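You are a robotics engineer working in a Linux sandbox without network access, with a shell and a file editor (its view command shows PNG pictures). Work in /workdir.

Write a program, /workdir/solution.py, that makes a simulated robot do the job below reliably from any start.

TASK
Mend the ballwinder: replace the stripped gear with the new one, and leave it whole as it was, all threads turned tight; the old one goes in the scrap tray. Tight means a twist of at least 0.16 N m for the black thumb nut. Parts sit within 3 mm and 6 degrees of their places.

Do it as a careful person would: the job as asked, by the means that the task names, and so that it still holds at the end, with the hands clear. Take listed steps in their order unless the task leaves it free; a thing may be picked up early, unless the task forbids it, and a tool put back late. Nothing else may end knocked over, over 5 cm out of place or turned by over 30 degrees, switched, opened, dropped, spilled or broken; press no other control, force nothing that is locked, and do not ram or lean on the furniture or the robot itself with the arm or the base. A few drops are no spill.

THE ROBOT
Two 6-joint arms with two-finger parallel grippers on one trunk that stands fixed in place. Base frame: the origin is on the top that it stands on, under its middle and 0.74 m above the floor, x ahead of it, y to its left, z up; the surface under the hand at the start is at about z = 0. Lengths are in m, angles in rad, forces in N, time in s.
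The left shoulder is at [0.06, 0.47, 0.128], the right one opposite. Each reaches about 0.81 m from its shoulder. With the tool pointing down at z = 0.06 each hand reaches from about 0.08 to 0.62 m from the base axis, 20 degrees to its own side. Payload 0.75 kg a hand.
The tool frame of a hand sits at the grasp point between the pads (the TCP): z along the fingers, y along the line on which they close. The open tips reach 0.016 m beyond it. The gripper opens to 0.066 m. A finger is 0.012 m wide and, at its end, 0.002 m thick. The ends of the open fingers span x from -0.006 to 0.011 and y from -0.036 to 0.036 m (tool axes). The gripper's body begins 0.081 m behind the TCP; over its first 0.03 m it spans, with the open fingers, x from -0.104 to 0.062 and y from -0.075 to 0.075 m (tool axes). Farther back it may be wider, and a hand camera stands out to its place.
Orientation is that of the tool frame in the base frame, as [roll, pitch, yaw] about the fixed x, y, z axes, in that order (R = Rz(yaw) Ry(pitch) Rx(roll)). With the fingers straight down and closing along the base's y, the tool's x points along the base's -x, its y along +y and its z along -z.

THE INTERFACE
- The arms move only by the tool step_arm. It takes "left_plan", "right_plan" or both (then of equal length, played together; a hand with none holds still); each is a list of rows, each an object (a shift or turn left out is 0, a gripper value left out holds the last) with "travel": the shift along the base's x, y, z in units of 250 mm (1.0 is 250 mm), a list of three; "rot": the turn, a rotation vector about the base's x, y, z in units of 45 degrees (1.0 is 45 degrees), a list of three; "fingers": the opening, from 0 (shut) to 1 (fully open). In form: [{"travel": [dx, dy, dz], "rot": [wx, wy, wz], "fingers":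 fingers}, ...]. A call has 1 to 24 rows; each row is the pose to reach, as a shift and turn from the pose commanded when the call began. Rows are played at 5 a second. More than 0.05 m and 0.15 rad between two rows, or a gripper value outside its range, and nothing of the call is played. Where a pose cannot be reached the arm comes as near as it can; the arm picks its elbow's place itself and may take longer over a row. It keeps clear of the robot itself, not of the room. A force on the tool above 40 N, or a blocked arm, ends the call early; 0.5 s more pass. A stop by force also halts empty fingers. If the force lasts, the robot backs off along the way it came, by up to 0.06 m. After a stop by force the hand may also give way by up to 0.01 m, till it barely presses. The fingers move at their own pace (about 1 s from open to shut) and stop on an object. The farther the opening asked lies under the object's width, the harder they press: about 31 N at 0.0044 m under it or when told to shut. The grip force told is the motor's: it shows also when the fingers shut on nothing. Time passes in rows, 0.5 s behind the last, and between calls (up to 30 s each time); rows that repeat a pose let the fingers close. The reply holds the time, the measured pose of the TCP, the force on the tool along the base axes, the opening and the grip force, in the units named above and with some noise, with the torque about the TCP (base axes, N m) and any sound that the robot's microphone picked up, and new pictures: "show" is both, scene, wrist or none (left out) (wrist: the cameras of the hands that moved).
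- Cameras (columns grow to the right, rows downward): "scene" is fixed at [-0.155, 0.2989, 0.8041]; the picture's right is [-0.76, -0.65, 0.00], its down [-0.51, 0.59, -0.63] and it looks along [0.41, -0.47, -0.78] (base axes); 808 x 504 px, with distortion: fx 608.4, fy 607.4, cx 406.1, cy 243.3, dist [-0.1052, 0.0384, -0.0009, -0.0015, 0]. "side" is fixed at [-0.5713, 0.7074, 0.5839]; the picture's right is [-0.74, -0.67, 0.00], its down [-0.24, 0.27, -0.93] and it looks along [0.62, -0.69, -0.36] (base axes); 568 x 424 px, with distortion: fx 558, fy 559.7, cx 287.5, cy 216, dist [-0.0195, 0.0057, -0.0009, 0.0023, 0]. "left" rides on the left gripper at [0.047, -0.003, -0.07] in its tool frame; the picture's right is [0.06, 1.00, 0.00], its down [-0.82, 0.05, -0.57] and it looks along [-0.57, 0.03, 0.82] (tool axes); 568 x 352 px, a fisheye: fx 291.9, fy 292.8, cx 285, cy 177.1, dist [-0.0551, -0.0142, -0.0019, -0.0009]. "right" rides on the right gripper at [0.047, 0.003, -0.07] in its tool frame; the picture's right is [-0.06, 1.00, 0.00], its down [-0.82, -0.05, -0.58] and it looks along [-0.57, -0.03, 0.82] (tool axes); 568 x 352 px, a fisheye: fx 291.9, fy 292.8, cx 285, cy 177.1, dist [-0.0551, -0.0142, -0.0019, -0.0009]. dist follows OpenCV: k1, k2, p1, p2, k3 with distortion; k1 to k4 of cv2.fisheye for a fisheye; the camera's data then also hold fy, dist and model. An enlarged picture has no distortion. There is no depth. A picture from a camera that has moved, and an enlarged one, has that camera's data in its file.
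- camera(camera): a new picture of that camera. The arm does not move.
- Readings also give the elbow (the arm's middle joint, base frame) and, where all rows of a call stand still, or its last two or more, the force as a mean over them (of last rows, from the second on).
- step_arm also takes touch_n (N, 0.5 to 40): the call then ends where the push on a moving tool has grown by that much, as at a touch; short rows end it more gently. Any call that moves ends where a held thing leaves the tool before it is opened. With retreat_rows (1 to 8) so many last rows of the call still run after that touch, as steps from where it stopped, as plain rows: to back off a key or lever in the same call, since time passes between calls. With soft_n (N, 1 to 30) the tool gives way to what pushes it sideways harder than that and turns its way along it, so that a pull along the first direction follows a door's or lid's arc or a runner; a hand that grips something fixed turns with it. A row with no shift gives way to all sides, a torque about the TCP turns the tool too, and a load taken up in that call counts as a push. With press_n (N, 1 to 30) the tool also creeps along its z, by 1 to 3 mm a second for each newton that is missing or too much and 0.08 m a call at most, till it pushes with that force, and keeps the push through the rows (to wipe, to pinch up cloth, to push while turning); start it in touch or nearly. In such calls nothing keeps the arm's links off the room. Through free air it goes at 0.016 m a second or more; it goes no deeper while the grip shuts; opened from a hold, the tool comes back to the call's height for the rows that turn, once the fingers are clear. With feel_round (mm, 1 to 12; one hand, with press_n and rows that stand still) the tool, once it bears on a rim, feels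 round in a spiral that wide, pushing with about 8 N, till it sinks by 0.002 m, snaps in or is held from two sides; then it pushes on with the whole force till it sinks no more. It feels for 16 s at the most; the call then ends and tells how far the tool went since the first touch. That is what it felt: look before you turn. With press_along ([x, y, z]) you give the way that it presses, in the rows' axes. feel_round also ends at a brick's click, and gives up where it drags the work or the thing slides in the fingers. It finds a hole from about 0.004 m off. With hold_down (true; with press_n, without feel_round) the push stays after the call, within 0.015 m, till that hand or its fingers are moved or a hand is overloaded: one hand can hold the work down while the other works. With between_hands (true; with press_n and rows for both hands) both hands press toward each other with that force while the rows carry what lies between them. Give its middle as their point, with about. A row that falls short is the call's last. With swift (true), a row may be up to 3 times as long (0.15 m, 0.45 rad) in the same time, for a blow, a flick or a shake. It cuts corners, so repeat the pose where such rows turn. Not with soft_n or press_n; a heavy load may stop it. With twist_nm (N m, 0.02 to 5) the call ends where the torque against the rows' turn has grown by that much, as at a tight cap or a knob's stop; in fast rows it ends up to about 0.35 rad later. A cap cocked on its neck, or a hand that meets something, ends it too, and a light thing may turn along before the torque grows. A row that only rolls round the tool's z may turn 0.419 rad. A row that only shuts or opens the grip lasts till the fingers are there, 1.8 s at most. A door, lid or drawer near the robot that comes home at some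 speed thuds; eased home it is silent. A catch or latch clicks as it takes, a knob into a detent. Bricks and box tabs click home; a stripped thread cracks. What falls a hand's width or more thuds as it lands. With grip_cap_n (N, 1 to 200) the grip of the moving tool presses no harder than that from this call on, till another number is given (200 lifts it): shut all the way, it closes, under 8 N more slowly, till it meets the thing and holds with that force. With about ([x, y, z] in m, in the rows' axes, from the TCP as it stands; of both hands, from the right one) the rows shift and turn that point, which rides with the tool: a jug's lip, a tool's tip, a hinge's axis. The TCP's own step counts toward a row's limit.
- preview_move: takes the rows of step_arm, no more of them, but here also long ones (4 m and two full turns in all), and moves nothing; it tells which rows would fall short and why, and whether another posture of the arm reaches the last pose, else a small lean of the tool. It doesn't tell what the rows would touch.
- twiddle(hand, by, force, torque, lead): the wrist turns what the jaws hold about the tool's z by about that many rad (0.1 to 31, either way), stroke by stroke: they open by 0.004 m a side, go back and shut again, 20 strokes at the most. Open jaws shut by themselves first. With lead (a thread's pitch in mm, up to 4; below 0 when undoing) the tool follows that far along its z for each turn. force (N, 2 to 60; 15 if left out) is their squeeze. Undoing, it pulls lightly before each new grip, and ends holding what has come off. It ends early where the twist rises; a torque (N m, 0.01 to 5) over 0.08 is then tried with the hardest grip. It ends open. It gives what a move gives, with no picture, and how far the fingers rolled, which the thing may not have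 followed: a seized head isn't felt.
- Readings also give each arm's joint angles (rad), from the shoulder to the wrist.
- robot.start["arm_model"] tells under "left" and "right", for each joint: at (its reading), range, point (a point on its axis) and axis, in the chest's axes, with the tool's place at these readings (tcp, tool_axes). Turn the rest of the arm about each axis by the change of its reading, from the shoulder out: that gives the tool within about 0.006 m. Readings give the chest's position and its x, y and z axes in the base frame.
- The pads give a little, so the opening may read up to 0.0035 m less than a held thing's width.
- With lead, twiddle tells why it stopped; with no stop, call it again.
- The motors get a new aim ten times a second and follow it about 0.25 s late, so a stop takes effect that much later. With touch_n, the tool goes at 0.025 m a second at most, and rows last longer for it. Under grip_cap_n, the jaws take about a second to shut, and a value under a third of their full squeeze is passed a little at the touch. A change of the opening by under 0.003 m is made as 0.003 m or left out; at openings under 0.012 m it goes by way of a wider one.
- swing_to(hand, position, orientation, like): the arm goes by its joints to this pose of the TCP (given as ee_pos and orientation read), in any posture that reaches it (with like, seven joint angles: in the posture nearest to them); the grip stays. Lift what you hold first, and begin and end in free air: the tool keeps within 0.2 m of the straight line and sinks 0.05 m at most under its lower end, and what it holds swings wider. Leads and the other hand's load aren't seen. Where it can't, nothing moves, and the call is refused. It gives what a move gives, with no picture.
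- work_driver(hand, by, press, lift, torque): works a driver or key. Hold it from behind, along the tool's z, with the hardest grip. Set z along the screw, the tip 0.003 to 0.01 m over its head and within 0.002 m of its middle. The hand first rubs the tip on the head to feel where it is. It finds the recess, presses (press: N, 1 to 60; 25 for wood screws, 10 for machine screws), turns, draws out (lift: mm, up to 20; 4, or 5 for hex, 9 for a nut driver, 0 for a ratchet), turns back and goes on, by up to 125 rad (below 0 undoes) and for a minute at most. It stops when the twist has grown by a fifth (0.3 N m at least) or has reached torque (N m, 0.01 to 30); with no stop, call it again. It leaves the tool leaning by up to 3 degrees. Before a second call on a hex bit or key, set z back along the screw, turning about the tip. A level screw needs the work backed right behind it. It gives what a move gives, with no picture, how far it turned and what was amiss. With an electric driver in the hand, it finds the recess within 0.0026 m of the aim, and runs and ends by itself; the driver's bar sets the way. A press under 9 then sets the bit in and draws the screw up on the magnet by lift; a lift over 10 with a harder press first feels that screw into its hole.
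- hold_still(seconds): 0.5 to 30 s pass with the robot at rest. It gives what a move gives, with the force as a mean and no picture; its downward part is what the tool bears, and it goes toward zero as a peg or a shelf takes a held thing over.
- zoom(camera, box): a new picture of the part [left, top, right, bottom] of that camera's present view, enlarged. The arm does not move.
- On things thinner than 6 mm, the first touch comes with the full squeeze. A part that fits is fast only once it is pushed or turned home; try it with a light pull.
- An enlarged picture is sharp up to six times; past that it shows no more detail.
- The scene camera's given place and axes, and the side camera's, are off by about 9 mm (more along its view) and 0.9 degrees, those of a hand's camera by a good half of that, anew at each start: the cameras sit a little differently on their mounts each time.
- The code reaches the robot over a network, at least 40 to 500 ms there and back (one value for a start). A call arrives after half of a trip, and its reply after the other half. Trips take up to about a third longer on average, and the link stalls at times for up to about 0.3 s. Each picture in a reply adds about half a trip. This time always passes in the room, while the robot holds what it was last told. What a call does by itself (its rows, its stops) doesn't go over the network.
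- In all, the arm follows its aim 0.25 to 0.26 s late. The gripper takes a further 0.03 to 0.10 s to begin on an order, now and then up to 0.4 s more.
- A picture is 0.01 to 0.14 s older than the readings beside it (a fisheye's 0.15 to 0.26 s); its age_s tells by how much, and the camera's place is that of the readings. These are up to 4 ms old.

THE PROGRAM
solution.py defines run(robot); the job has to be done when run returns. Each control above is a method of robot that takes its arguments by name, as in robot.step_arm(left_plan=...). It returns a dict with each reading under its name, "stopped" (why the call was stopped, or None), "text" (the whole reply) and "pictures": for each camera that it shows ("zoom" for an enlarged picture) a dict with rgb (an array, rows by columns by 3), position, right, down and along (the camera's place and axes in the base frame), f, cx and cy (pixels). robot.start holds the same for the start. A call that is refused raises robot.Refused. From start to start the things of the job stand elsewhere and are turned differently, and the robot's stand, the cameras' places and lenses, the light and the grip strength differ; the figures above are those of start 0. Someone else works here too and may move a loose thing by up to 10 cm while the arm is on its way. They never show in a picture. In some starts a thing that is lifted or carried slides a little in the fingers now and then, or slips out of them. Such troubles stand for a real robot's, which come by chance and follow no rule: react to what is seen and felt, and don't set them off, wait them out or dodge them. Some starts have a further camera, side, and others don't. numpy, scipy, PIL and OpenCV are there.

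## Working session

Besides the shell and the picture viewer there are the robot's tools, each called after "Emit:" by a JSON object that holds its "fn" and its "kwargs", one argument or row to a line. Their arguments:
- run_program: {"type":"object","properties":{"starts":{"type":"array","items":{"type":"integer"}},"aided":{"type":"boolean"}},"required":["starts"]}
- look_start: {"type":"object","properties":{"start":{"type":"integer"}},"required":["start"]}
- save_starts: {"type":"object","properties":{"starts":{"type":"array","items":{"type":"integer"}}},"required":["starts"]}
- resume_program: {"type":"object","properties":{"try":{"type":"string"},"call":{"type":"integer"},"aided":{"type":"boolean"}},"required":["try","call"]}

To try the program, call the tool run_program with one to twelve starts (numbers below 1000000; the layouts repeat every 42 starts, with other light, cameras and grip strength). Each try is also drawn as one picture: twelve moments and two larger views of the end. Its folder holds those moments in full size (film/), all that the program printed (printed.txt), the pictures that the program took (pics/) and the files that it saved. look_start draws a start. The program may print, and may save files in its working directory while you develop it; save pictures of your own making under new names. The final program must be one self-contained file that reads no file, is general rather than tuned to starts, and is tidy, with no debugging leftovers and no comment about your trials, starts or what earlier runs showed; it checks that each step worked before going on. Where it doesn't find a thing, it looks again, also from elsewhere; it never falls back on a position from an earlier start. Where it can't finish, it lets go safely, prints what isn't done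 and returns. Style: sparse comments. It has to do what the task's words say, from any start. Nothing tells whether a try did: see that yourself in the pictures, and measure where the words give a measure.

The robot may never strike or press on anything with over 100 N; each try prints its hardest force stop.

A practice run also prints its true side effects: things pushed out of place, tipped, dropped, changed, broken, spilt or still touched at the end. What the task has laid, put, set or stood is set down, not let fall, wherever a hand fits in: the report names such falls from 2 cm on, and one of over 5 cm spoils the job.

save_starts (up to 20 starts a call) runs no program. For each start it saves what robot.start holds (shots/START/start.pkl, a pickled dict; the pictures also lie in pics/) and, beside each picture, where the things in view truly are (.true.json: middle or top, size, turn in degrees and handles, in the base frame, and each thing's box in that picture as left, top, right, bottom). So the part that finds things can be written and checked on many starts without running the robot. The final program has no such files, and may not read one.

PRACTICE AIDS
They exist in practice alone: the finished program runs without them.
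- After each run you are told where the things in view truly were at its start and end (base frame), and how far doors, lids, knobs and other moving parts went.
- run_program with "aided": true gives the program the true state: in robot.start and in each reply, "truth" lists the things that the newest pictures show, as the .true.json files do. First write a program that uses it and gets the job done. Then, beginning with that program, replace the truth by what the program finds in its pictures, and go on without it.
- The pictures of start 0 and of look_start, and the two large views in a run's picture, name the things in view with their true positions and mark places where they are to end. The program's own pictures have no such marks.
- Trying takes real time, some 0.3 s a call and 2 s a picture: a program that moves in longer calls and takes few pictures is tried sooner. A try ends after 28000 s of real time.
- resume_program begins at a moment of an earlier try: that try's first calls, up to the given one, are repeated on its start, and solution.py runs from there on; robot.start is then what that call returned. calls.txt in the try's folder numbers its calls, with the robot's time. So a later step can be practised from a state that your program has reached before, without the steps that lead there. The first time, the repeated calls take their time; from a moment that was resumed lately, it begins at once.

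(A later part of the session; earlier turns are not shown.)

```bash
cd /workdir; head -c -2000 runs/015_start0/printed.txt | head -40
```

```text
look 116  [1.2 -0.6 0.3 0.1 -0.0 0.5] [-0.3 0.1 -0.4] ['0.75']
settle True 1 [-0.7 0.0 -0.8 -0.2 -0.2 -0.2]
settle False 3 [1.3 0.3 1.8 0.2 0.0 -0.3]
look 123  [-0.1 -0.0 -0.3 0.1 0.1 0.2] [0.0 0.0 -0.0] ['0.73']
settle True 5 [-0.0 0.3 0.2 -0.0 -0.2 0.1]
shut #129 tip [97.3 -0.1 52.8] ax [-0.2 0.0] hd 90 F [-0.4 1.5 0.5] Tz -0.03 op 22.4 sq 31
inhand [0.5 -0.1 -0.3 0.1 -0.9 -0.0] 0.77
look 136  [0.2 0.0 0.0 -0.0 0.1 0.0] [-0.1 -0.0 -0.0] ['0.71']
saved 136
look 145  [0.1 -0.1 -0.1 0.0 0.1 0.0] [-0.1 0.1 -0.0] ['0.69']
[-1.1 -1.6 -0.1 0.4 0.9 0.2 -0.8 -0.9 0.1 0.5 0.5 0.5 0.5]
[0.4 0.2 -0.2 -0.6 0.1 0.2 0.5 
```

```bash
cd /workdir && ls && ls src dev runs && wc -l src/*.py dev/*.py solution.py && cat src/a_geom.py src/b_view.py
```

```text
dev
pics
runs
shots
solution.py
src
start0
dev:
__pycache__
a.png
b.png
c.png
clear.py
clear2.py
clear3.py
draw.py
ex.py
fing.py
fr.py
fr2.py
h.py
kin.py
look.py
m0.png
m1.png
m2.png
m3.png
m4.png
mont.py
obs.pkl
ov.py
tips.py
wind.py

runs:
004_start0
005_start0
005_start8
006_start0
007_start0
008_start0
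009_start0
010_start0
011_start0
012_start0
013_start0
014_start0
015_start0

src:
__pycache__
a_geom.py
b_view.py
c_shapes.py
d_hand.py
   80 src/a_geom.py
  279 src/b_view.py
   28 src/c_shapes.py
  156 src/d_hand.py
   30 dev/clear.py
   12 dev/clear2.py
   27 dev/clear3.py
   45 dev/draw.py
   12 dev/ex.py
   48 dev/fing.py
    9 dev/fr.py
   15 dev/fr2.py
  149 dev/h.py
   25 dev/kin.py
   14 dev/look.py
   12 dev/mont.py
   11 dev/ov.py
   15 dev/tips.py
   37 dev/wind.py
   24 solution.py
 1028 total
import cv2
import numpy as np
from scipy.optimize import least_squares
from scipy.spatial import ConvexHull
from scipy.spatial.transform import Rotation

MM = 1e-3
DEG = np.pi / 180


# ---------------------------------------------------------------- poses

def pose(p=(0, 0, 0), w=(0, 0, 0)):
    T = np.eye(4)
    T[:3, :3] = cv2.Rodrigues(np.array(w, float))[0]
    T[:3, 3] = p
    return T


def inv(T):
    U = np.eye(4)
    U[:3, :3] = T[:3, :3].T
    U[:3, 3] = -T[:3, :3].T @ T[:3, 3]
    return U


def apply(T, P):
    return np.asarray(P) @ T[:3, :3].T + T[:3, 3]


def rotvec(R):
    return Rotation.from_matrix(R[:3, :3]).as_rotvec()


def gap(A, B):
    """Shift and turn, in outer axes, that lead from pose A to pose B."""
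    return np.r_[B[:3, 3] - A[:3, 3], rotvec(B[:3, :3] @ A[:3, :3].T)]


def moved(T, d):
    U = pose(T[:3, 3] + d[:3], d[3:])
    U[:3, :3] = U[:3, :3] @ T[:3, :3]
    return U


def raised(T, dz):
    return pose((0, 0, dz)) @ T


def flat(x, y, z=0.0, yaw=0.0):
    return pose((x, y, z), (0, 0, yaw))


def down(p, yaw, lean=0.0):
    """Tool pose with the fingers down, leaning toward yaw, where the camera looks too."""
    return flat(*p, yaw) @ pose(w=(0, np.pi - lean, 0))


def yaw_of(T):
    return np.arctan2(T[1, 0], T[0, 0])


def heading(T):
    return np.arctan2(-T[0, 1], T[1, 1])


def tilt_of(T):
    return np.arccos(np.clip(abs(T[2, 2]), 0, 1))


def wrap(a, period=2 * np.pi):
    return (a + period / 2) % period - period / 2


def norm(v):
    return float(np.linalg.norm(v))


def sigmas(mm, degrees):
    return np.r_[np.broadcast_to(mm, 3) * MM, np.broadcast_to(degrees, 3) * DEG]
from a_geom import *  # BUILD


# ---------------------------------------------------------------- pictures

class View:
    """A picture with its lens; points are given in the camera's frame."""

    def __init__(self, picture):
        self.rgb = picture["rgb"].astype(np.float32)
        self.f = np.array([picture["f"], picture.get("fy") or picture["f"]])
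        self.centre = np.array([picture["cx"], picture["cy"]])
        self.dist = picture.get("dist")
        self.fisheye = picture.get("model") == "fisheye"
        self.stated = pose(picture["position"],
                           rotvec(np.c_[picture["right"], picture["down"], picture["along"]]))
        lit = np.ones(self.rgb.shape[:2], np.uint8)
        if self.fisheye:
            v, u = np.indices(lit.shape)
            lit[np.hypot(u - self.centre[0], v - self.centre[1]) > 0.49 * lit.shape[1]] = 0
        lit = cv2.erode(lit, np.ones((5, 5), np.uint8), borderValue=0)
        self.maps = {"lit": lit.astype(np.float32)}

    def project(self, P):
        x, y, z = np.moveaxis(np.asarray(P, float), -1, 0)
        if self.fisheye:
            r = np.hypot(x, y) + 1e-12
            t = np.minimum(np.arctan2(r, z), 1.35)
            scale = t * np.polyval([*self.dist[::-1], 1], t * t) / r
            x, y = x * scale, y * scale
        else:
            z = np.maximum(z, 0.3 * np.hypot(x, y) + 1e-6)
            x, y = x / z, y / z
            if self.dist is not None:
                k1, k2, p1, p2, k3 = self.dist
                r2 = np.minimum(x * x + y * y, 1.2)
                scale = np.polyval([k3, k2, k1, 1], r2)
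                x, y = (x * scale + 2 * p1 * x * y + p2 * (r2 + 2 * x * x),
                        y * scale + 2 * p2 * x * y + p1 * (r2 + 2 * y * y))
        return np.stack([x, y], -1) * self.f + self.centre

    def map(self, name):
        if name not in self.maps:
            self.maps[name] = TONES[name](cv2.GaussianBlur(self.rgb, (0, 0), 0.7)).astype(np.float32)
        return self.maps[name]

    def edge_distances(self):
        """Distance to the nearest edge, for each of eight edge directions."""
        if "edges" not in self.maps:
            root = cv2.GaussianBlur(np.sqrt(self.rgb + 10), (0, 0), 0.9)
            gx, gy = (cv2.Sobel(root, cv2.CV_32F, *d) * 25 for d in ((1, 0), (0, 1)))
            channel = (gx * gx + gy * gy).argmax(-1)[..., None]
            gx, gy = (np.take_along_axis(g, channel, -1)[..., 0] for g in (gx, gy))
            edge = cv2.Canny(gx.astype(np.int16), gy.astype(np.int16), 30, 60, L2gradient=True) * self.maps["lit"] > 0
            angle = np.arctan2(gy, gx)
            self.maps["edges"] = np.array([
                cv2.distanceTransform(np.uint8(~edge | (abs(wrap(angle - k * np.pi / 8, np.pi)) > 0.4)),
                                      cv2.DIST_L2, 3) for k in range(8)])
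        return self.maps["edges"]

    def sample(self, name, uv):
        return sample(self.map(name), uv)

    def shows(self, uv):
        return self.sample("lit", uv) > 0.99


def sample(image, uv):
    count = uv[..., 0].size
    grid = np.zeros((-(-count // 1000) * 1000 or 1000, 2), np.float32)
    grid[:count] = uv.reshape(-1, 2)
    out = cv2.remap(image, grid.reshape(-1, 1000, 2), None, cv2.INTER_LINEAR, borderMode=cv2.BORDER_REPLICATE)
    return out.reshape(len(grid), -1)[:count].reshape(uv.shape[:-1] + image.shape[2:])


def ramp(x, zero, one):
    return np.clip((x - zero) / (one - zero), 0, 1)


def ratio(rgb, i, j):
    return np.log((rgb[..., i] + 8) / (rgb[..., j] + 8))


TONES = {
    "tone": lambda c: c,
    "dark": lambda c: -np.log(c.max(-1) + 15),
    "green": lambda c: ramp(ratio(c, 1, 0), 0.0, 0.3) * ramp(ratio(c, 1, 2), -0.25, -0.1),
}


# ---------------------------------------------------------------- shapes

class Shape:
    """Convex solids and their edges; sizes are given in mm."""

    def __init__(self, step=1.5):
        self.step = step
        self.points, self.tangents = np.zeros((0, 3)), np.zeros((0, 3))
        self.solids, self.drums = [], []

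    def add(self, P, tangent):
        self.points = np.r_[self.points, P * MM]
        self.tangents = np.r_[self.tangents, np.broadcast_to(tangent, P.shape)]
        return self

    def spread(self, length):
        n = max(int(length / self.step + 0.37), 2)
        return (np.arange(n)[:, None] + 0.5) / n

    def line(self, *corners):
        for a, b in zip(np.array(corners[:-1], float), np.array(corners[1:], float)):
            self.add(a + (b - a) * self.spread(norm(b - a)), (b - a) / norm(b - a))
        return self

    def ring(self, z, r, x=0, y=0):
        t = 2 * np.pi * self.spread(max(2 * np.pi * r, 24 * self.step))
        return self.add(np.c_[x + r * np.cos(t), y + r * np.sin(t), z + 0 * t],
                        np.c_[-np.sin(t), np.cos(t), 0 * t])

    def solid(self, corners):
        corners = np.array(corners, float) * MM
        planes = np.unique(ConvexHull(corners).equations.round(6), axis=0)
        self.solids.append((corners, planes))
        return self

    def box(self, x0, x1, y0, y1, z0, z1):
        loop = [(x0, y0), (x1, y0), (x1, y1), (x0, y1), (x0, y0)]
        for z in (z0, z1):
            self.line(*[(*c, z) for c in loop])
        for c in loop[:4]:
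            self.line((*c, z0), (*c, z1))
        return self.solid([(*c, z) for c in loop[:4] for z in (z0, z1)])

    def drum(self, z0, z1, r0, r1=None, x=0, y=0, rims=(0, 1)):
        ends = (z0, r0), (z1, r1 or r0)
        for i in rims:
            self.ring(*ends[i], x, y)
        t = self.spread(z1 - z0)
        self.drums.append((np.array([x, y]) * MM, (ends[0] + np.subtract(*ends[::-1]) * t) * MM,
                           (ends[1][1] - r0) / (z1 - z0)))
        turn = np.arange(20) * np.pi / 10
        return self.solid([(x + r * np.cos(a), y + r * np.sin(a), z) for z, r in ends for a in turn])

    def edges(self, eye):
        """Edge points and their directions, with the drums' outlines as seen from eye."""
        points, tangents = [self.points], [self.tangents]
        for centre, zr, slope in self.drums:
            d = eye[:2] - centre
            cosine = (zr[0, 1] + slope * (eye[2] - zr[0, 0])) / (norm(d) + 1e-9)
            if abs(cosine) < 0.95:
                for a in np.arctan2(d[1], d[0]) + np.array([-1, 1]) * np.arccos(cosine):
                    u = np.array([np.cos(a), np.sin(a)])
                    points.append(np.c_[centre + zr[:, 1:] * u, zr[:, 0]])
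                    tangents.append(np.tile([*slope * u, 1], (len(zr), 1)))
        return np.vstack(points), np.vstack(tangents)

    def hides(self, eye, P, grow):
        hidden = np.zeros(len(P), bool)
        for _, planes in self.solids:
            start = planes[:, :3] @ eye + planes[:, 3] - grow
            rate = (P - eye) @ planes[:, :3].T + 1e-15
            t = -start / rate
            enter = np.where(rate < 0, t, 0).max(1, initial=0)
            hidden |= enter < np.where(rate > 0, t, 1).min(1, initial=1)
        return hidden


def visible_edges(shape, T, screens):
    """The edges of a shape at T (camera frame) that neither it nor the screens hide."""
    eye = inv(T)[:3, 3]
    P, D = shape.edges(eye)
    seen = ~shape.hides(eye, P, -0.15 * MM)
    P, D = P[seen], D[seen]
    for screen, S, grow in screens:
        S = inv(S)
        seen = ~screen.hides(S[:3, 3], apply(S @ T, P), grow)
        P, D = P[seen], D[seen]
    return P, D


def edge_pixels(view, T, P, D):
    uv = view.project(apply(T, P))
    along = view.project(apply(T, P + 0.2 * MM * D)) - uv
    along /= np.linalg.norm(along, axis=-1, keepdims=True) + 1e-12
    return uv, along[..., ::-1] * (1, -1)


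def find_edges(view, tone, uv, normal, reach, least):
    """Offset along each normal to the best edge within reach, and its weight."""
    steps = np.arange(-reach - 1.5, reach + 1.6, 0.5)
    across = uv[:, None] + steps[:, None] * normal[:, None]
    side = normal[:, None, ::-1] * (1, -1)
    profile = sum(view.sample(tone, across + k * side) for k in (-1, 0, 1)) / 3
    if tone == "tone":
        profile /= 2 * np.sqrt(profile.mean((1, 2), keepdims=True) + 10)
    slope = (profile[:, 4:] - profile[:, :-4]).reshape(len(uv), len(steps) - 4, -1)
    g = np.linalg.norm(slope, axis=-1) * view.shows(across[:, 2:-2])
    before, here, after = g[:, :-2], g[:, 1:-1], g[:, 2:]
    offsets = steps[3:-3]
    peaks = np.where((here >= before) & (here > after) & (here > least), here, 0)
    best = (np.sqrt(peaks) * np.exp(-(offsets / reach) ** 2)).argmax(1)
    a, b, c, peak = (m[np.arange(len(uv)), best] for m in (before, here, after, peaks))
    fine = np.clip(0.25 * (a - c) / np.minimum(a - 2 * b + c, -1e-6), -0.25, 0.25)
    return offsets[best] + fine, np.clip(peak / (4 * least), 0, 1)


def firmness(sigma):
    return np.linalg.inv(sigma) if np.ndim(sigma) == 2 else np.diag(np.array(sigma, float) ** -2)


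def seek(view, layout, x, sigma, screens=()):
    """Random search around x, ever finer, for the place where the shapes' edges meet the picture's."""
    rng = np.random.default_rng(0)
    x = np.array(x, float)
    items = layout(x)
    nudged = [layout(x + d) for d in np.eye(len(x)) * 1e-5]
    found = []
    for i, (shape, T) in enumerate(items):
        P, D = visible_edges(shape, T, [*screens, *[(s, S, 0.0) for s, S in items[:i] + items[i + 1:]]])
        uv, normal = edge_pixels(view, T, P, D)
        J = np.stack([view.project(apply(n[i][1], P)) - uv for n in nudged], -1) * 1e5
        seen = view.shows(uv)
        found.append((uv[seen], normal[seen], J[seen]))
    uv, normal, J = (np.concatenate(m) for m in zip(*found))
    if len(uv) < 10:
        return x
    way = np.round(np.arctan2(normal[:, 1], normal[:, 0]) * 8 / np.pi).astype(int) % 8
    share = np.bincount(way)[way] ** -0.7
    used = rng.choice(len(uv), min(len(uv), 300), False, share / share.sum())
    uv, way, J = uv[used], way[used], J[used].reshape(-1, len(x))
    distances, prior, motion = view.edge_distances(), firmness(sigma), J.T @ J / len(uv)
    limit = np.array(distances.shape[:0:-1]) - 1
    spread = np.sqrt(np.trace(np.linalg.solve(prior, motion)))
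    best = np.zeros((1, len(x)))
    for stage, scale in enumerate(np.geomspace(max(spread / 2.5, 1.5), 0.5, 7)):
        cover = np.linalg.inv(prior + motion / scale ** 2 if stage else prior / 1.5)
        tries = rng.multivariate_normal(0 * x, cover, 800 if stage else 2500, check_valid="ignore")
        tries = np.r_[best, tries + best[np.arange(len(tries)) % len(best)]]
        at = np.clip(np.rint(uv + (tries @ J.T).reshape(len(tries), -1, 2)), 0, limit).astype(int)
        cost = np.minimum(distances[way, at[..., 1], at[..., 0]] / (1.5 * scale + 1.5), 1).mean(1)
        cost += 0.002 * ((tries @ prior) * tries).sum(1)
        best = tries[cost.argsort()[:max(60 >> stage, 8)]]
    return x + best[0]


def fit(views, layout, x, sigma, screens=(), reaches=(6, 4, 3, 2, 2), tone="tone", least=0.35, centre=None):
    """Fit x so that the shapes of layout(x) lie on the pictures' edges.

    Gives x, its covariance, and the share of edge points matched in the worst direction.
    """
    x = np.array(x, float)
    centre = x.copy() if centre is None else centre
    prior = firmness(sigma)
    for reach in reaches:
        items = layout(x)
        nudged = [layout(x + d) for d in np.eye(len(x)) * 1e-5]
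        rows = [np.zeros((0, len(x) + 4))]
        for i, (shape, T) in enumerate(items):
            others = [(s, S, 0.0) for s, S in items[:i] + items[i + 1:]]
            all_P, all_D = visible_edges(shape, T, [*screens, *others])
            for view in views:
                uv, normal = edge_pixels(view, T, all_P, all_D)
                seen = view.shows(uv)
                if seen.any():
                    P, uv, normal = all_P[seen], uv[seen], normal[seen]
                    J = [((view.project(apply(n[i][1], P)) - uv) * normal).sum(1) * 1e5 for n in nudged]
                    offset, weight = find_edges(view, tone, uv, normal, reach, least)
                    rows.append(np.c_[np.transpose(J), offset, weight, normal])
        rows = np.vstack(rows)
        J, offset, weight, normal = rows[:, :-4], rows[:, -4], rows[:, -3], rows[:, -2:]
        step = np.zeros(len(x))
        for scale in np.geomspace(reach, max(reach / 5, 0.5), 6):
            w = 0.25 * weight / (1 + ((offset - J @ step) / scale) ** 2) ** 2
            H = J.T @ (J * w[:, None]) + prior
            step = np.linalg.solve(H, J.T @ (w * offset) + prior @ (centre - x))
        x += step
    matched = normal[(weight > 0) & (abs(offset - J @ step) < 1.0)]
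    shares = np.linalg.eigvals(np.linalg.solve(normal.T @ normal + np.eye(2), matched.T @ matched))
    return x, np.linalg.inv(H), shares.real.min()
```

```bash
cd /workdir && cat src/c_shapes.py src/d_hand.py
```

```text
from b_view import *  # BUILD


def fingers(opening):
    shape = Shape(1.0)
    for side in (1, -1):
        flip = np.array([1, side, 1])
        root = np.array([0, opening / MM / 2, 0])
        shape.line(*(root + [(14.95, 14.83, -14.05), (9.05, 1.56, 15.95), (9.05, -0.02, 15.95),
                             (-0.72, -0.15, 15.6), (-22.89, 6.07, -44.4)]) * flip)
        shape.solid((root + [(9.05, 0, 15.95), (9.05, 1.5, 15.95), (-0.7, -0.1, 15.6), (-0.7, 1.5, 15.6),
                             (22.7, 32.3, -54), (22.7, 7.3, -54), (-26.3, 7.2, -54), (-26.3, 32, -54)]) * flip)
        shape.solid((root + [(x, y, z) for x in (12, 28) for y in (6, 26) for z in (-38, -62)]) * flip)
    return shape


def find_mount(views, opening, stated):
    """The hand camera's true pose in the tool frame, from the outline of the fingers."""
    shape, view = fingers(opening), views[0]
    P, D = shape.points[::3], shape.tangents[::3]
    inward = 5 * edge_pixels(view, inv(stated), P, D)[1] * np.sign(P[:, 1:2])
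    shifts = np.mgrid[-18:19:2, -16:17:2, -24:25:3].reshape(3, -1).T * MM
    uv = view.project(apply(inv(stated), P - shifts[:, None]))
    contrast = np.clip(view.sample("dark", uv + inward) - view.sample("dark", uv - inward), -0.7, 0.7)
    x, _, score = fit(views, lambda x: [(shape, inv(moved(stated, x)))],
                      np.r_[shifts[contrast.mean(1).argmax()], 0, 0, 0],
                      [6 * MM] * 3 + [0.35 * DEG] * 3, reaches=(10, 6, 4, 2, 2), centre=np.zeros(6))
    return moved(stated, x) if score > 0.6 else None
from c_shapes import *  # BUILD


# ---------------------------------------------------------------- one arm

JOINTS = [0, 1, 3, 4, 5, 6]
PLAY = np.array([2.5, 11.0, 5.0, 1.5, 4.0, 2.5]) * 1e-3
STIFFNESS = np.array([60, 280, 240, 100, 200, 50.0])
OPEN = 66 * MM
CLOSE_UP = [150, 0, 420, 270]


class Trouble(Exception):
    pass


class Belief:
    """A Kalman filter over the arms' errors and the winder's place."""

    def __init__(self):
        self.mean, self.cover = np.zeros(0), np.zeros((0, 0))

    def add(self, sigma):
        block = slice(len(self.mean), len(self.mean) + len(sigma))
        self.mean = np.pad(self.mean, (0, len(sigma)))
        self.cover = np.pad(self.cover, (0, len(sigma)))
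        self.loosen(block, sigma)
        return block

    def loosen(self, block, sigma, keep=1.0):
        self.mean[block] *= keep
        self.cover[block] *= keep
        self.cover[:, block] *= keep
        self.cover[block, block] += np.diag(np.square(sigma))

    def learn(self, B, shift, cover):
        before = B @ self.cover @ B.T
        gain = self.cover @ B.T @ np.linalg.inv(before)
        share = (np.eye(len(B)) - cover @ np.linalg.inv(before))[:, :6] * sigmas(0.3, 0.15)
        self.mean += gain @ shift
        self.cover -= gain @ (before - cover - share @ share.T) @ gain.T


class Hand:
    """An arm whose true pose is its reading plus an error learnt from its camera."""

    def __init__(self, robot, name, belief):
        self.robot, self.name, self.belief = robot, name, belief
        model, chest = robot.start["arm_model"][name], np.array(robot.start["chest position"])
        self.zero, self.limits, self.axes = (np.array(model[k])[JOINTS] for k in ("at", "range", "axis"))
        self.pivots = np.array(model["point"])[JOINTS] + chest
        self.tool = pose(model["tcp"] + chest, rotvec(np.transpose(model["tool_axes"])))
        self.shoulder = self.pivots[1]
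        self.take(robot.start)
        self.mount = inv(self.reading) @ View(robot.start["pictures"][name]).stated
        self.slack = np.zeros(6)
        self.steady = belief.add(np.r_[[2 * DEG] * 6, [0.06] * 2, sigmas(0.5, 0.3), sigmas(6, 1.5)])
        self.passing = belief.add(sigmas(1, 0.3))
        self.seen_at = self.reading
        self.held, self.grip = None, None

    def forward(self, q):
        T, columns = np.eye(4), []
        for axis, pivot, turn in zip(self.axes, self.pivots, q - self.zero):
            columns.append((T[:3, :3] @ axis, apply(T, pivot)))
            T = T @ pose(pivot, axis * turn) @ pose(-pivot)
        T = T @ self.tool
        axes, pivots = np.transpose(columns, (1, 0, 2))
        return T, np.c_[np.cross(axes, T[:3, 3] - pivots), axes].T

    def joints_for(self, T, q):
        for _ in range(30):
            here, J = self.forward(q)
            miss = gap(here, T)
            if norm(miss) < 1e-6:
                break
            step = np.linalg.solve(J.T @ J + 1e-5 * np.eye(6), J.T @ miss)
            q = q + step / max(1, abs(step).max() / 0.4)
        return q

    def take(self, reply):
        self.reply = reply
        get = lambda key: np.array(reply[f"{self.name}_{key}"])
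        self.reading = pose(get("ee_pos"), Rotation.from_euler("xyz", get("orientation")).as_rotvec())
        self.q = self.joints_for(self.reading, get("joint angles")[JOINTS])
        self.opening, self.squeeze = float(get("opening")), float(get("finger_force"))
        self.force, self.torque = get("force"), get("wrist_torque")

    def error_basis(self, q):
        T, J = self.forward(q)
        sag = [J[:, 1] * (norm(T[:2, 3] - self.shoulder[:2]) - 0.4), J[:, 2] * (abs(J[2, 2]) - 0.28)]
        B = np.zeros((6, len(self.belief.mean)))
        B[:, self.steady] = np.c_[J, np.transpose(sag), np.kron(np.eye(2), T[:3, :3]), np.eye(6)]
        B[:, self.passing] = np.eye(6)
        return B

    @property
    def pose(self):
        return moved(self.reading, self.error_basis(self.q) @ self.belief.mean)

    def forget(self):
        """The passing part of the error fades with the way gone since the last picture."""
        way = gap(self.seen_at, self.reading)
        keep = 0.95 * np.exp(-norm(way[:3]) / 0.15 - norm(way[3:]) / 1.5)
        self.belief.loosen(self.passing, sigmas(1.5, 0.4) * np.sqrt(1 - keep ** 2), keep)
        self.seen_at = self.reading

    def views(self):
        self.take(self.robot.hold_still(seconds=0.5))
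        return [View(self.robot.camera(camera=self.name)["pictures"][self.name]),
                View(self.robot.zoom(camera=self.name, box=CLOSE_UP)["pictures"]["zoom"])]

    def play(self, steps, opening=None, **options):
        """Run rows given as shifts and turns; tells whether they ran to their end."""
        rows = [{"travel": (d[:3] / 0.25).tolist(), "rot": (d[3:] / (45 * DEG)).tolist()} for d in np.array(steps, float)]
        for row in rows if opening is not None else ():
            row["fingers"] = float(np.clip(opening / OPEN, 0, 1))
        aim = self.q + self.slack
        aim = self.joints_for(moved(self.forward(aim)[0], steps[-1]), aim)
        self.take(self.robot.step_arm(**{self.name + "_plan": rows}, **options))
        self.slack = np.clip(wrap(aim - self.q), -PLAY, PLAY)
        return not self.reply["stopped"]

    def way_to(self, T):
        """The change of command that brings the hand to T, taking up the joints' play."""
        q = self.joints_for(moved(self.reading, gap(self.pose, T)), self.q)
        q = self.joints_for(moved(T, -self.error_basis(q) @ self.belief.mean), q)
        urge = np.clip((q - self.q) / 0.004, -1, 1)
        slack = self.slack + abs(urge) * (np.sign(urge) * PLAY - self.slack)
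        return gap(self.forward(self.q + self.slack)[0], self.forward(q + slack)[0])

    def go(self, T, speed=0.12, opening=None, **options):
        way = self.way_to(T)
        n = int(max(norm(way[:3]) / speed * 5, norm(way[3:]) / 0.13)) + 1
        if n > 23:
            return (self.go(moved(self.pose, gap(self.pose, T) / 2), speed, opening, **options)
                    and self.go(T, speed, opening, **options))
        shares = np.arange(1, n + 1) / n if n < 3 else np.r_[(np.arange(n) + 0.6) / n, 1]
        return self.play(np.outer(shares, way), opening, **options)

    def settle(self, T, across=0.6 * MM, height=1.2 * MM, turn=0.6 * DEG, tries=12):
        for _ in range(tries):
            miss = gap(self.pose, T)
            if norm(miss[:2]) < across and abs(miss[2]) < height and norm(miss[3:]) < turn:
                return True
            if not self.go(T if norm(miss[:3]) > 3 * MM else moved(self.pose, 0.7 * miss), 0.05):
                break
        return False

    def set_fingers(self, opening, **options):
        self.play(np.zeros((2, 6)), opening, **options)

    def give(self, force):
        """The change of command that makes the resting tool push harder by this force."""
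        J = self.forward(self.q)[1]
        return J @ (J[:3].T @ force / STIFFNESS)
```

```bash
cd /workdir && cat dev/h.py && cat solution.py
```

```text
import sys; sys.path.insert(0,'/workdir/src'); sys.path.insert(0,'/workdir/dev')
from d_hand import *
import pickle,time
from draw import draw,mont
f=lambda v:'['+' '.join('%.1f'%x for x in np.ravel(v))+']'
fg=lambda d:f(np.array(d)/([MM]*3+[DEG]*3))
class Tap:
    def __init__(s,robot,n=0): s.r=robot;s.n=n;s.start=robot.start;s.Refused=robot.Refused;s.truth={}
    def __getattr__(s,k):
        if k.startswith('__'): raise AttributeError(k)
        def call(**a):
            r=getattr(s.r,k)(**a);s.n+=1
            for t in r.get('truth') or []:
                if 'centre' in t: s.truth[t['name']+(str(int(t['centre'][1]>.05)) if 'nut' in t['name'] else '')]=t
            ex=[l for l in r['text'].split('\n') if not l.startswith(('left_','right_','chest','t:','taken','left joints','right joints','stops so far')) and 'times; it' not in l]
            if ex and k!='preview_move': print('   #%d %s: %s'%(s.n,k,' / '.join(ex)))
            return r
        return call
def xshapes():
    base=Shape(2).box(-118,118,-46,46,0,3.2).box(-116.3,116.3,-44.5,44.5,3.2,16.6).drum(17,39,7.8,x=100,rims=(0,)).drum(17,39,7.8,x=-100,rims=(0,))
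    for x,r in ((-47,39),(9,23),(41,15)): base.solid([(x+r*np.cos(a),r*np.sin(a),z) for z in (17,28) for a in np.arange(20)*np.pi/10])
    return dict(base=base,plate=Shape().box(-114,114,-14,14,39,45),nutA=Shape().drum(45,59.6,12.2,x=-100).ring(59.6,3.2,-100),nutB=Shape().drum(45,59.6,12.2,x=100).ring(59.6,3.2,100),
      cone=Shape().drum(49,62,19.2,x=41,rims=(0,)).drum(62,67,24.2,x=41).drum(67,138,16.2,12.7,x=41,rims=(1,)),
      crank=Shape().drum(49,69.7,9.9,x=-47).box(-53.7,-40.3,-49.7,0,65,69.6).drum(69.7,94,8.1,x=-47,y=-43,rims=()))
class X:
    def __init__(s,robot,W):
        s.robot=Tap(robot);s.B=Belief();s.wb=s.B.add([.002,.002,.01]);s.B.mean[s.wb]=*W[:2,3],yaw_of(W);s.H={n:Hand(s.robot,n,s.B) for n in ('left','right')};s.sh=xshapes();s.log=[]
        for h in s.H.values(): h.mount=find_mount([View(robot.start['pictures'][h.name])],h.opening,h.mount)
    @property
    def W(s): x,y,a=s.B.mean[s.wb];return flat(x,y,0,a)
    def look(s,h,tag='',extra=()):
        V=h.views();h.forget();T=h.pose;W=s.W;sc=[(fingers(h.opening),inv(h.mount),1.5*MM)]
        if h.held is not None: sc.append((h.held,inv(h.mount)@h.grip,2*MM))
        B=np.r_[h.error_basis(h.q),np.eye(len(s.B.mean))[s.wb]]
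        lay=lambda x:[(a,inv(moved(T,x[:6])@h.mount)@moved(W,np.r_[x[6:8],0,0,0,x[8]])) for a in s.sh.values()]
        res=[];s.B.loosen(s.wb,[.5*MM,.5*MM,.2*DEG])
        for k in (0,12):
            sg=np.array([k*MM,k*MM,k*.3*DEG]);C=B@s.B.cover@B.T+np.diag(np.r_[np.zeros(6),sg]**2)
            x=seek(V[0],lay,np.zeros(9),C,sc);x,C,q=fit(V,lay,x,C,sc,(4,3,2,2),centre=np.zeros(9));res.append((q-.004*k,x,C,sg))
            if q>.62: break
        q,x,C,sg=max(res,key=lambda r:r[0])
        if q>.4: s.B.loosen(s.wb,sg);s.B.learn(B,x,C)
        print('look',s.robot.n,tag,fg(x[:6]),f(x[6:]/[MM,MM,DEG]),['%.2f'%r[0] for r in res])
        s.log.append(dict(n=s.robot.n,tag=tag,W=s.W,grip=h.grip,pose=h.pose,mount=h.mount,opening=h.opening,q=h.q,reading=h.reading,V=[(v.rgb.astype(np.uint8),v.f,v.centre,v.dist) for v in V],parts=list(s.sh)))
    def at(s,x,y,z,yaw,lean=0,px=0): return down(apply(s.W,np.array([x,y,z])*MM),yaw*DEG,lean*DEG)@pose((-px*MM,0,-16*MM))
    def st(s,h,tag=''): print(tag,'#%d tip'%s.robot.n,f(apply(inv(s.W)@h.pose,(0,0,.016))*1e3),'ax',f(h.pose[:2,2]/DEG),'hd %.0f'%(heading(h.pose)/DEG),'F',f(h.force),'Tz %.2f op %.1f sq %.0f'%(h.torque[2],h.opening*1e3,h.squeeze))
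    def settle(s,h,T,**k):
        n=s.robot.n;ok=h.settle(T,**k);print('settle',ok,s.robot.n-n,fg(gap(h.pose,T)))
    def grab(s,h,name): h.set_fingers(0);h.held=s.sh.pop(name,None);h.grip=inv(h.pose)@s.W;s.st(h,'shut')
    def prev(s,h,Ts):
        rows=[{"travel": (d[:3] / 0.25).tolist(), "rot": (d[3:] / (45 * DEG)).tolist()} for d in [h.way_to(T) for T in Ts]]
        return s.robot.preview_move(**{h.name+'_plan':rows})['text']
    def tr(s,*names):
        s.robot.camera(camera='scene')
        for k,t in s.robot.truth.items():
            if any(n in k for n in names): print('  true',k,t['centre'],t['yaw'],t['tilt'],t['foot_top_z'])
    def save(s):
        r=s.robot.r;s.robot.r=None;R=s.robot.Refused;s.robot.Refused=None;pickle.dump(s.log,open('log.pkl','wb'));log=s.log;s.log=[]
        pickle.dump(s,open('state_%d.pkl'%s.robot.n,'wb'));s.robot.r=r;s.robot.Refused=R;s.log=log;print('saved',s.robot.n)
def load(robot,path):
    s=pickle.load(open('/workdir/runs/'+path,'rb'));s.robot.r=robot;s.robot.Refused=robot.Refused;return s
def hold(s,h,T,op):
    h.go(raised(T,.03),opening=op);s.look(h);s.settle(h,raised(T,.006),across=.001,height=.002,turn=.03,tries=5);s.st(h,'above')
    h.go(raised(T,-.008),touch_n=5,speed=.01);s.st(h,'touch')
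    for i in range(2): h.play([h.give([0,0,-8])]);s.st(h,'push')
def pull(s,h,o):
    z=h.pose[2,3]
    for i in range(12):
        h.play([[0,0,.004,0,0,0]]);s.st(h,'pull')
        if h.pose[2,3]>z+.018: break
    o.take(h.reply);s.st(o,'    other')
def grip(s,h,T,name,up=.04,op=.045):
    h.go(raised(T,up),opening=op);s.look(h);s.settle(h,T,tries=4);s.look(h);s.settle(h,T,height=.002,tries=6)
    if name: s.grab(h,name)
def put(s,h,T,op=.045,up=.06):
    T=T@inv(h.grip);h.go(raised(T,h.pose[2,3]-T[2,3]));s.settle(h,raised(T,.008),across=.002,height=.002,tries=3);s.st(h,'over');s.look(h)
    h.go(raised(T,-.012),touch_n=5,speed=.01);s.st(h,'touch');print('   dz',f(gap(T,h.pose)[2]*1e3));h.set_fingers(op);h.held=None;s.st(h,'open');s.look(h);h.go(raised(h.pose,up))

def relax(h): h.play([gap(h.forward(h.q+h.slack)[0],h.forward(h.q)[0])])
def row(d,op=None):
    r={"travel":(d[:3]/.25).tolist(),"rot":(d[3:]/(45*DEG)).tolist()}
    if op is not None: r['fingers']=op/OPEN
    return r
def rollrows(h,turn,shift,step=.44):
    ax=-h.reading[:3,2];n=int(abs(turn)/step)+1
    return [row(np.r_[shift,ax*turn]*k/n) for k in range(1,n+1)]
def run_rows(s,h,rows,**k): h.take(s.robot.step_arm(**{h.name+'_plan':rows},**k))
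def undo(s,h,x,a,b,n=70,every=1,z=49):
    relax(h);print(h.reply.get(h.name+" joints allow a turn about the tool's z of"));done=0
    for i in range(n):
        t=time.time();t0=h.reply['t']
        miss=apply(s.W,np.array([x,0,z+done/6.283])*MM)-apply(h.pose,(0,0,.016))
        run_rows(s,h,[row(np.zeros(6),.033)]+rollrows(h,a-h.q[5],np.clip(.4*miss,-.001,.001))+[],swift=True)
        if i%every==0: s.st(h,'  back')
        run_rows(s,h,[row(np.zeros(6),0)]+rollrows(h,b-a,[0,0,(b-a)/6.283*MM]),swift=True);done+=b-a
        if i%every==0: s.st(h,'%.1f turns %.0f/%.0fs'%(done/6.283,time.time()-t,h.reply['t']-t0))
        if done>25 and i%every==0:
            z0=h.pose[2,3];h.play([[0,0,.009,0,0,0]]);print('   pull',f((h.pose[2,3]-z0)*1e3),f(h.force))
            if h.pose[2,3]>z0+.003: break
            h.play([[0,0,-.009,0,0,0]])
def leaned(s,p,hd,lean,dirn,px=0):
    return s.W@pose(np.array(p)*MM,np.array([-np.sin(dirn*DEG),np.cos(dirn*DEG),0])*lean*DEG)@down((0,0,0),hd*DEG)@pose((-px*MM,0,-.016))
def swing(h,T,**k):
    az=np.arctan2(*(h.pose[:2,3]-h.shoulder[:2])[::-1]);az2=np.arctan2(*(T[:2,3]-h.shoulder[:2])[::-1])
    a,b=az+wrap(heading(h.pose)-az),az2+wrap(heading(T)-az2)
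    if abs(a-b)>2: h.go(down((h.pose[:3,3]+T[:3,3])/2,(a+b)/2),**k)
    h.go(T,**k)
def hold(s,h,T):
    swing(h,raised(T(),.025),opening=.03);s.look(h);h.set_fingers(0);s.settle(h,raised(T(),.008),across=.0015,height=.003,turn=.03,tries=4);s.st(h,'above')
    h.go(raised(T(),-.001),speed=.02);s.st(h,'touch')
def push(s,h):
    for i in range(2): h.play([h.give([0,0,-8])]);s.st(h,'push')
def grip(s,h,T,name,up=.04,op=.045):
    swing(h,raised(T(),up),opening=op);s.look(h);s.settle(h,raised(T(),up*.6),across=.0015,height=.004,tries=3);s.settle(h,T(),across=.001,height=.002,tries=3);s.look(h);s.settle(h,T(),height=.002,tries=6)
    if name: s.grab(h,name)
def inhand(s,h):
    V=h.views();sc=[(fingers(h.opening),inv(h.mount),1.5*MM)];G=h.grip;lay=lambda x:[(h.held,inv(h.mount)@pose(x[:3],x[3:])@G)];sg=sigmas([3,.7,3],[1.5,5,2])
    x=seek(V[0],lay,np.zeros(6),sg,sc);x,C,q=fit(V,lay,x,sg,sc,(4,3,2,2),centre=np.zeros(6));h.grip=pose(x[:3],x[3:])@G;print('inhand',fg(x),'%.2f'%q)
    s.log.append(dict(n=s.robot.n,tag='inhand',W=s.W,grip=h.grip,pose=h.pose,mount=h.mount,opening=h.opening,V=[(v.rgb.astype(np.uint8),v.f,v.centre,v.dist) for v in V],parts=list(s.sh)))
def put(s,h,P,op=.045,up=.06):
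    T=lambda:P()@inv(h.grip);h.go(raised(T(),h.pose[2,3]-T()[2,3]));h.go(raised(T(),.025));s.look(h);s.settle(h,raised(T(),.008),across=.002,height=.003,tries=3)
    h.go(raised(T(),-.003),speed=.015);s.st(h,'down');h.set_fingers(op);h.held=None;s.st(h,'open');h.go(raised(h.pose,up))
def cycle(s,h,x,z,a,b,close=0,**k):
    T=h.pose;want=down(apply(s.W,np.array([x,0,z+16])*MM),heading(T));c=np.clip(.5*gap(T,want),-sigmas(1.5,.5),sigmas(1.5,.5))
    ax=-h.reading[:3,2]-.04*(h.reading[:3,3]-h.shoulder)*[1,1,0]
    rw=lambda t,op=None,dz=0:row(np.r_[c[:3]+[0,0,dz],rotvec(pose(w=c[3:])@pose(w=ax*t))],op)
    back=a-h.q[5]*np.sign(h.axes[5][2]);n=int(abs(back)/.44)+1
    if k.get('split') or 1:
        m=int(abs(b-a)/.44)+1
        rows=[row(np.zeros(6),.033)]+[rw(back*i/n) for i in range(1,n+1)]+[rw(back,close)]+[rw(back+(b-a)*i/m,None,(b-a)/6.283*MM*i/m) for i in range(1,m+1)]
    run_rows(s,h,rows,swift=True,**k)
def undo(s,h,x,a,b,n=20,z=50):
    relax(h);print(h.reply.get(h.name+" joints allow a turn about the tool's z of"),h.q[5]);done=0
    for i in range(n):
        t=time.time();t0=h.reply['t'];cycle(s,h,x,z+done,a,b);done+=(b-a)/6.283
        s.st(h,'%.1f turns %.0f/%.0fs'%(done,time.time()-t,h.reply['t']-t0))
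        if h.reply["stopped"] or "out of reach" in h.reply["text"]: return
        if done>5:
            z0=h.pose[2,3];h.play([[0,0,.009,0,0,0]]);print('   pull',f((h.pose[2,3]-z0)*1e3),f(h.force))
            if h.pose[2,3]>z0+.003: break
            h.play([[0,0,-.009,0,0,0]])
def cycle(s,h,x,z,turn,cap=15,px=2,step=.44,back=True,dz=0,**k):
    s.look(h);T=s.at(x,0,z,heading(h.pose)/DEG,px=px);n=s.robot.n;h.settle(T,across=.0012,height=.002,turn=.015,tries=3)
    if s.robot.n>n: relax(h)
    ax=-h.reading[:3,2]-.04*(h.reading[:3,3]-h.shoulder)*[1,1,0];ab=(h.pose[:3,0]*px*MM).tolist()
    m=int(abs(turn)/step)+1;rw=lambda i,op=None:row(np.r_[0,0,(turn/6.283*i/m+dz*(i>0))*MM,ax*turn*i/m],op)
    rows=[rw(0,0)]+[rw(i) for i in range(1,m+1)]
    if back: rows+=[rw(m),rw(m,.033)]+[rw(i) for i in range(m-1,-1,-1)]
    t=time.time();t0=h.reply['t'];run_rows(s,h,rows,swift=step>.41,about=ab,grip_cap_n=cap,**k);s.st(h,'cycle %.0f/%.0fs'%(time.time()-t,h.reply['t']-t0))
import sys; sys.path.insert(0,'/workdir/dev')
from h import *
def run(robot):
    s=load(robot,'013_start0/state_109.pkl');L,R=s.H['left'],s.H['right']
    R.set_fingers(.05);R.go(raised(R.pose,.03));R.go(s.at(100,0,95,90));s.sh['nutB']=Shape().drum(54,65.6,12.2,x=100).ring(65.6,3.2,100)
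    grip(s,R,lambda:s.at(100,0,53,90,px=3),'nutB',.035,.036)
    R.go(raised(R.pose,.025),speed=.03);inhand(s,R);s.look(R);s.save()
    T=lambda:s.W@inv(R.grip);D=[]
    def off(): return apply(inv(s.W)@R.pose@R.grip,(.1,0,.051))*1e3-(100,0,51)
    def pr(t): print(t,s.robot.n,f(off()),'F',f(R.force))
    def step(d):
        q=R.q.copy();R.play([d]);D.append((np.linalg.solve(R.forward(q)[1],d),R.q-q,q))
    for rep in range(3):
        R.go(raised(T(),.03));R.go(raised(T(),.02),speed=.03);tr=[off()]
        for i in range(14):
            g=gap(R.pose,T());step(np.r_[.5*g[:2],-.002,.2*g[3:]]);tr.append(off())
            if i==3: s.look(R)
            if R.force[2]>7: break
        for k in range(3): print(f(np.array(tr)[:,k]))
    pickle.dump(D,open('D.pkl','wb'))
    for dx,dy in ((2.5,0),(-2.5,0),(0,2.5),(0,-2.5)):
        R.go(raised(T(),.02));U=pose((dx*MM,dy*MM,0))@T();R.go(raised(U,.012),speed=.03);R.settle(raised(U,.008),height=.002,tries=4);pr('pre');t=R.reply['t']
        R.play(np.zeros((2,6)),press_n=6,feel_round=5);pr('felt %.0fs'%(R.reply['t']-t))
    s.tr('nut0','base');inhand(s,R);s.save()
```

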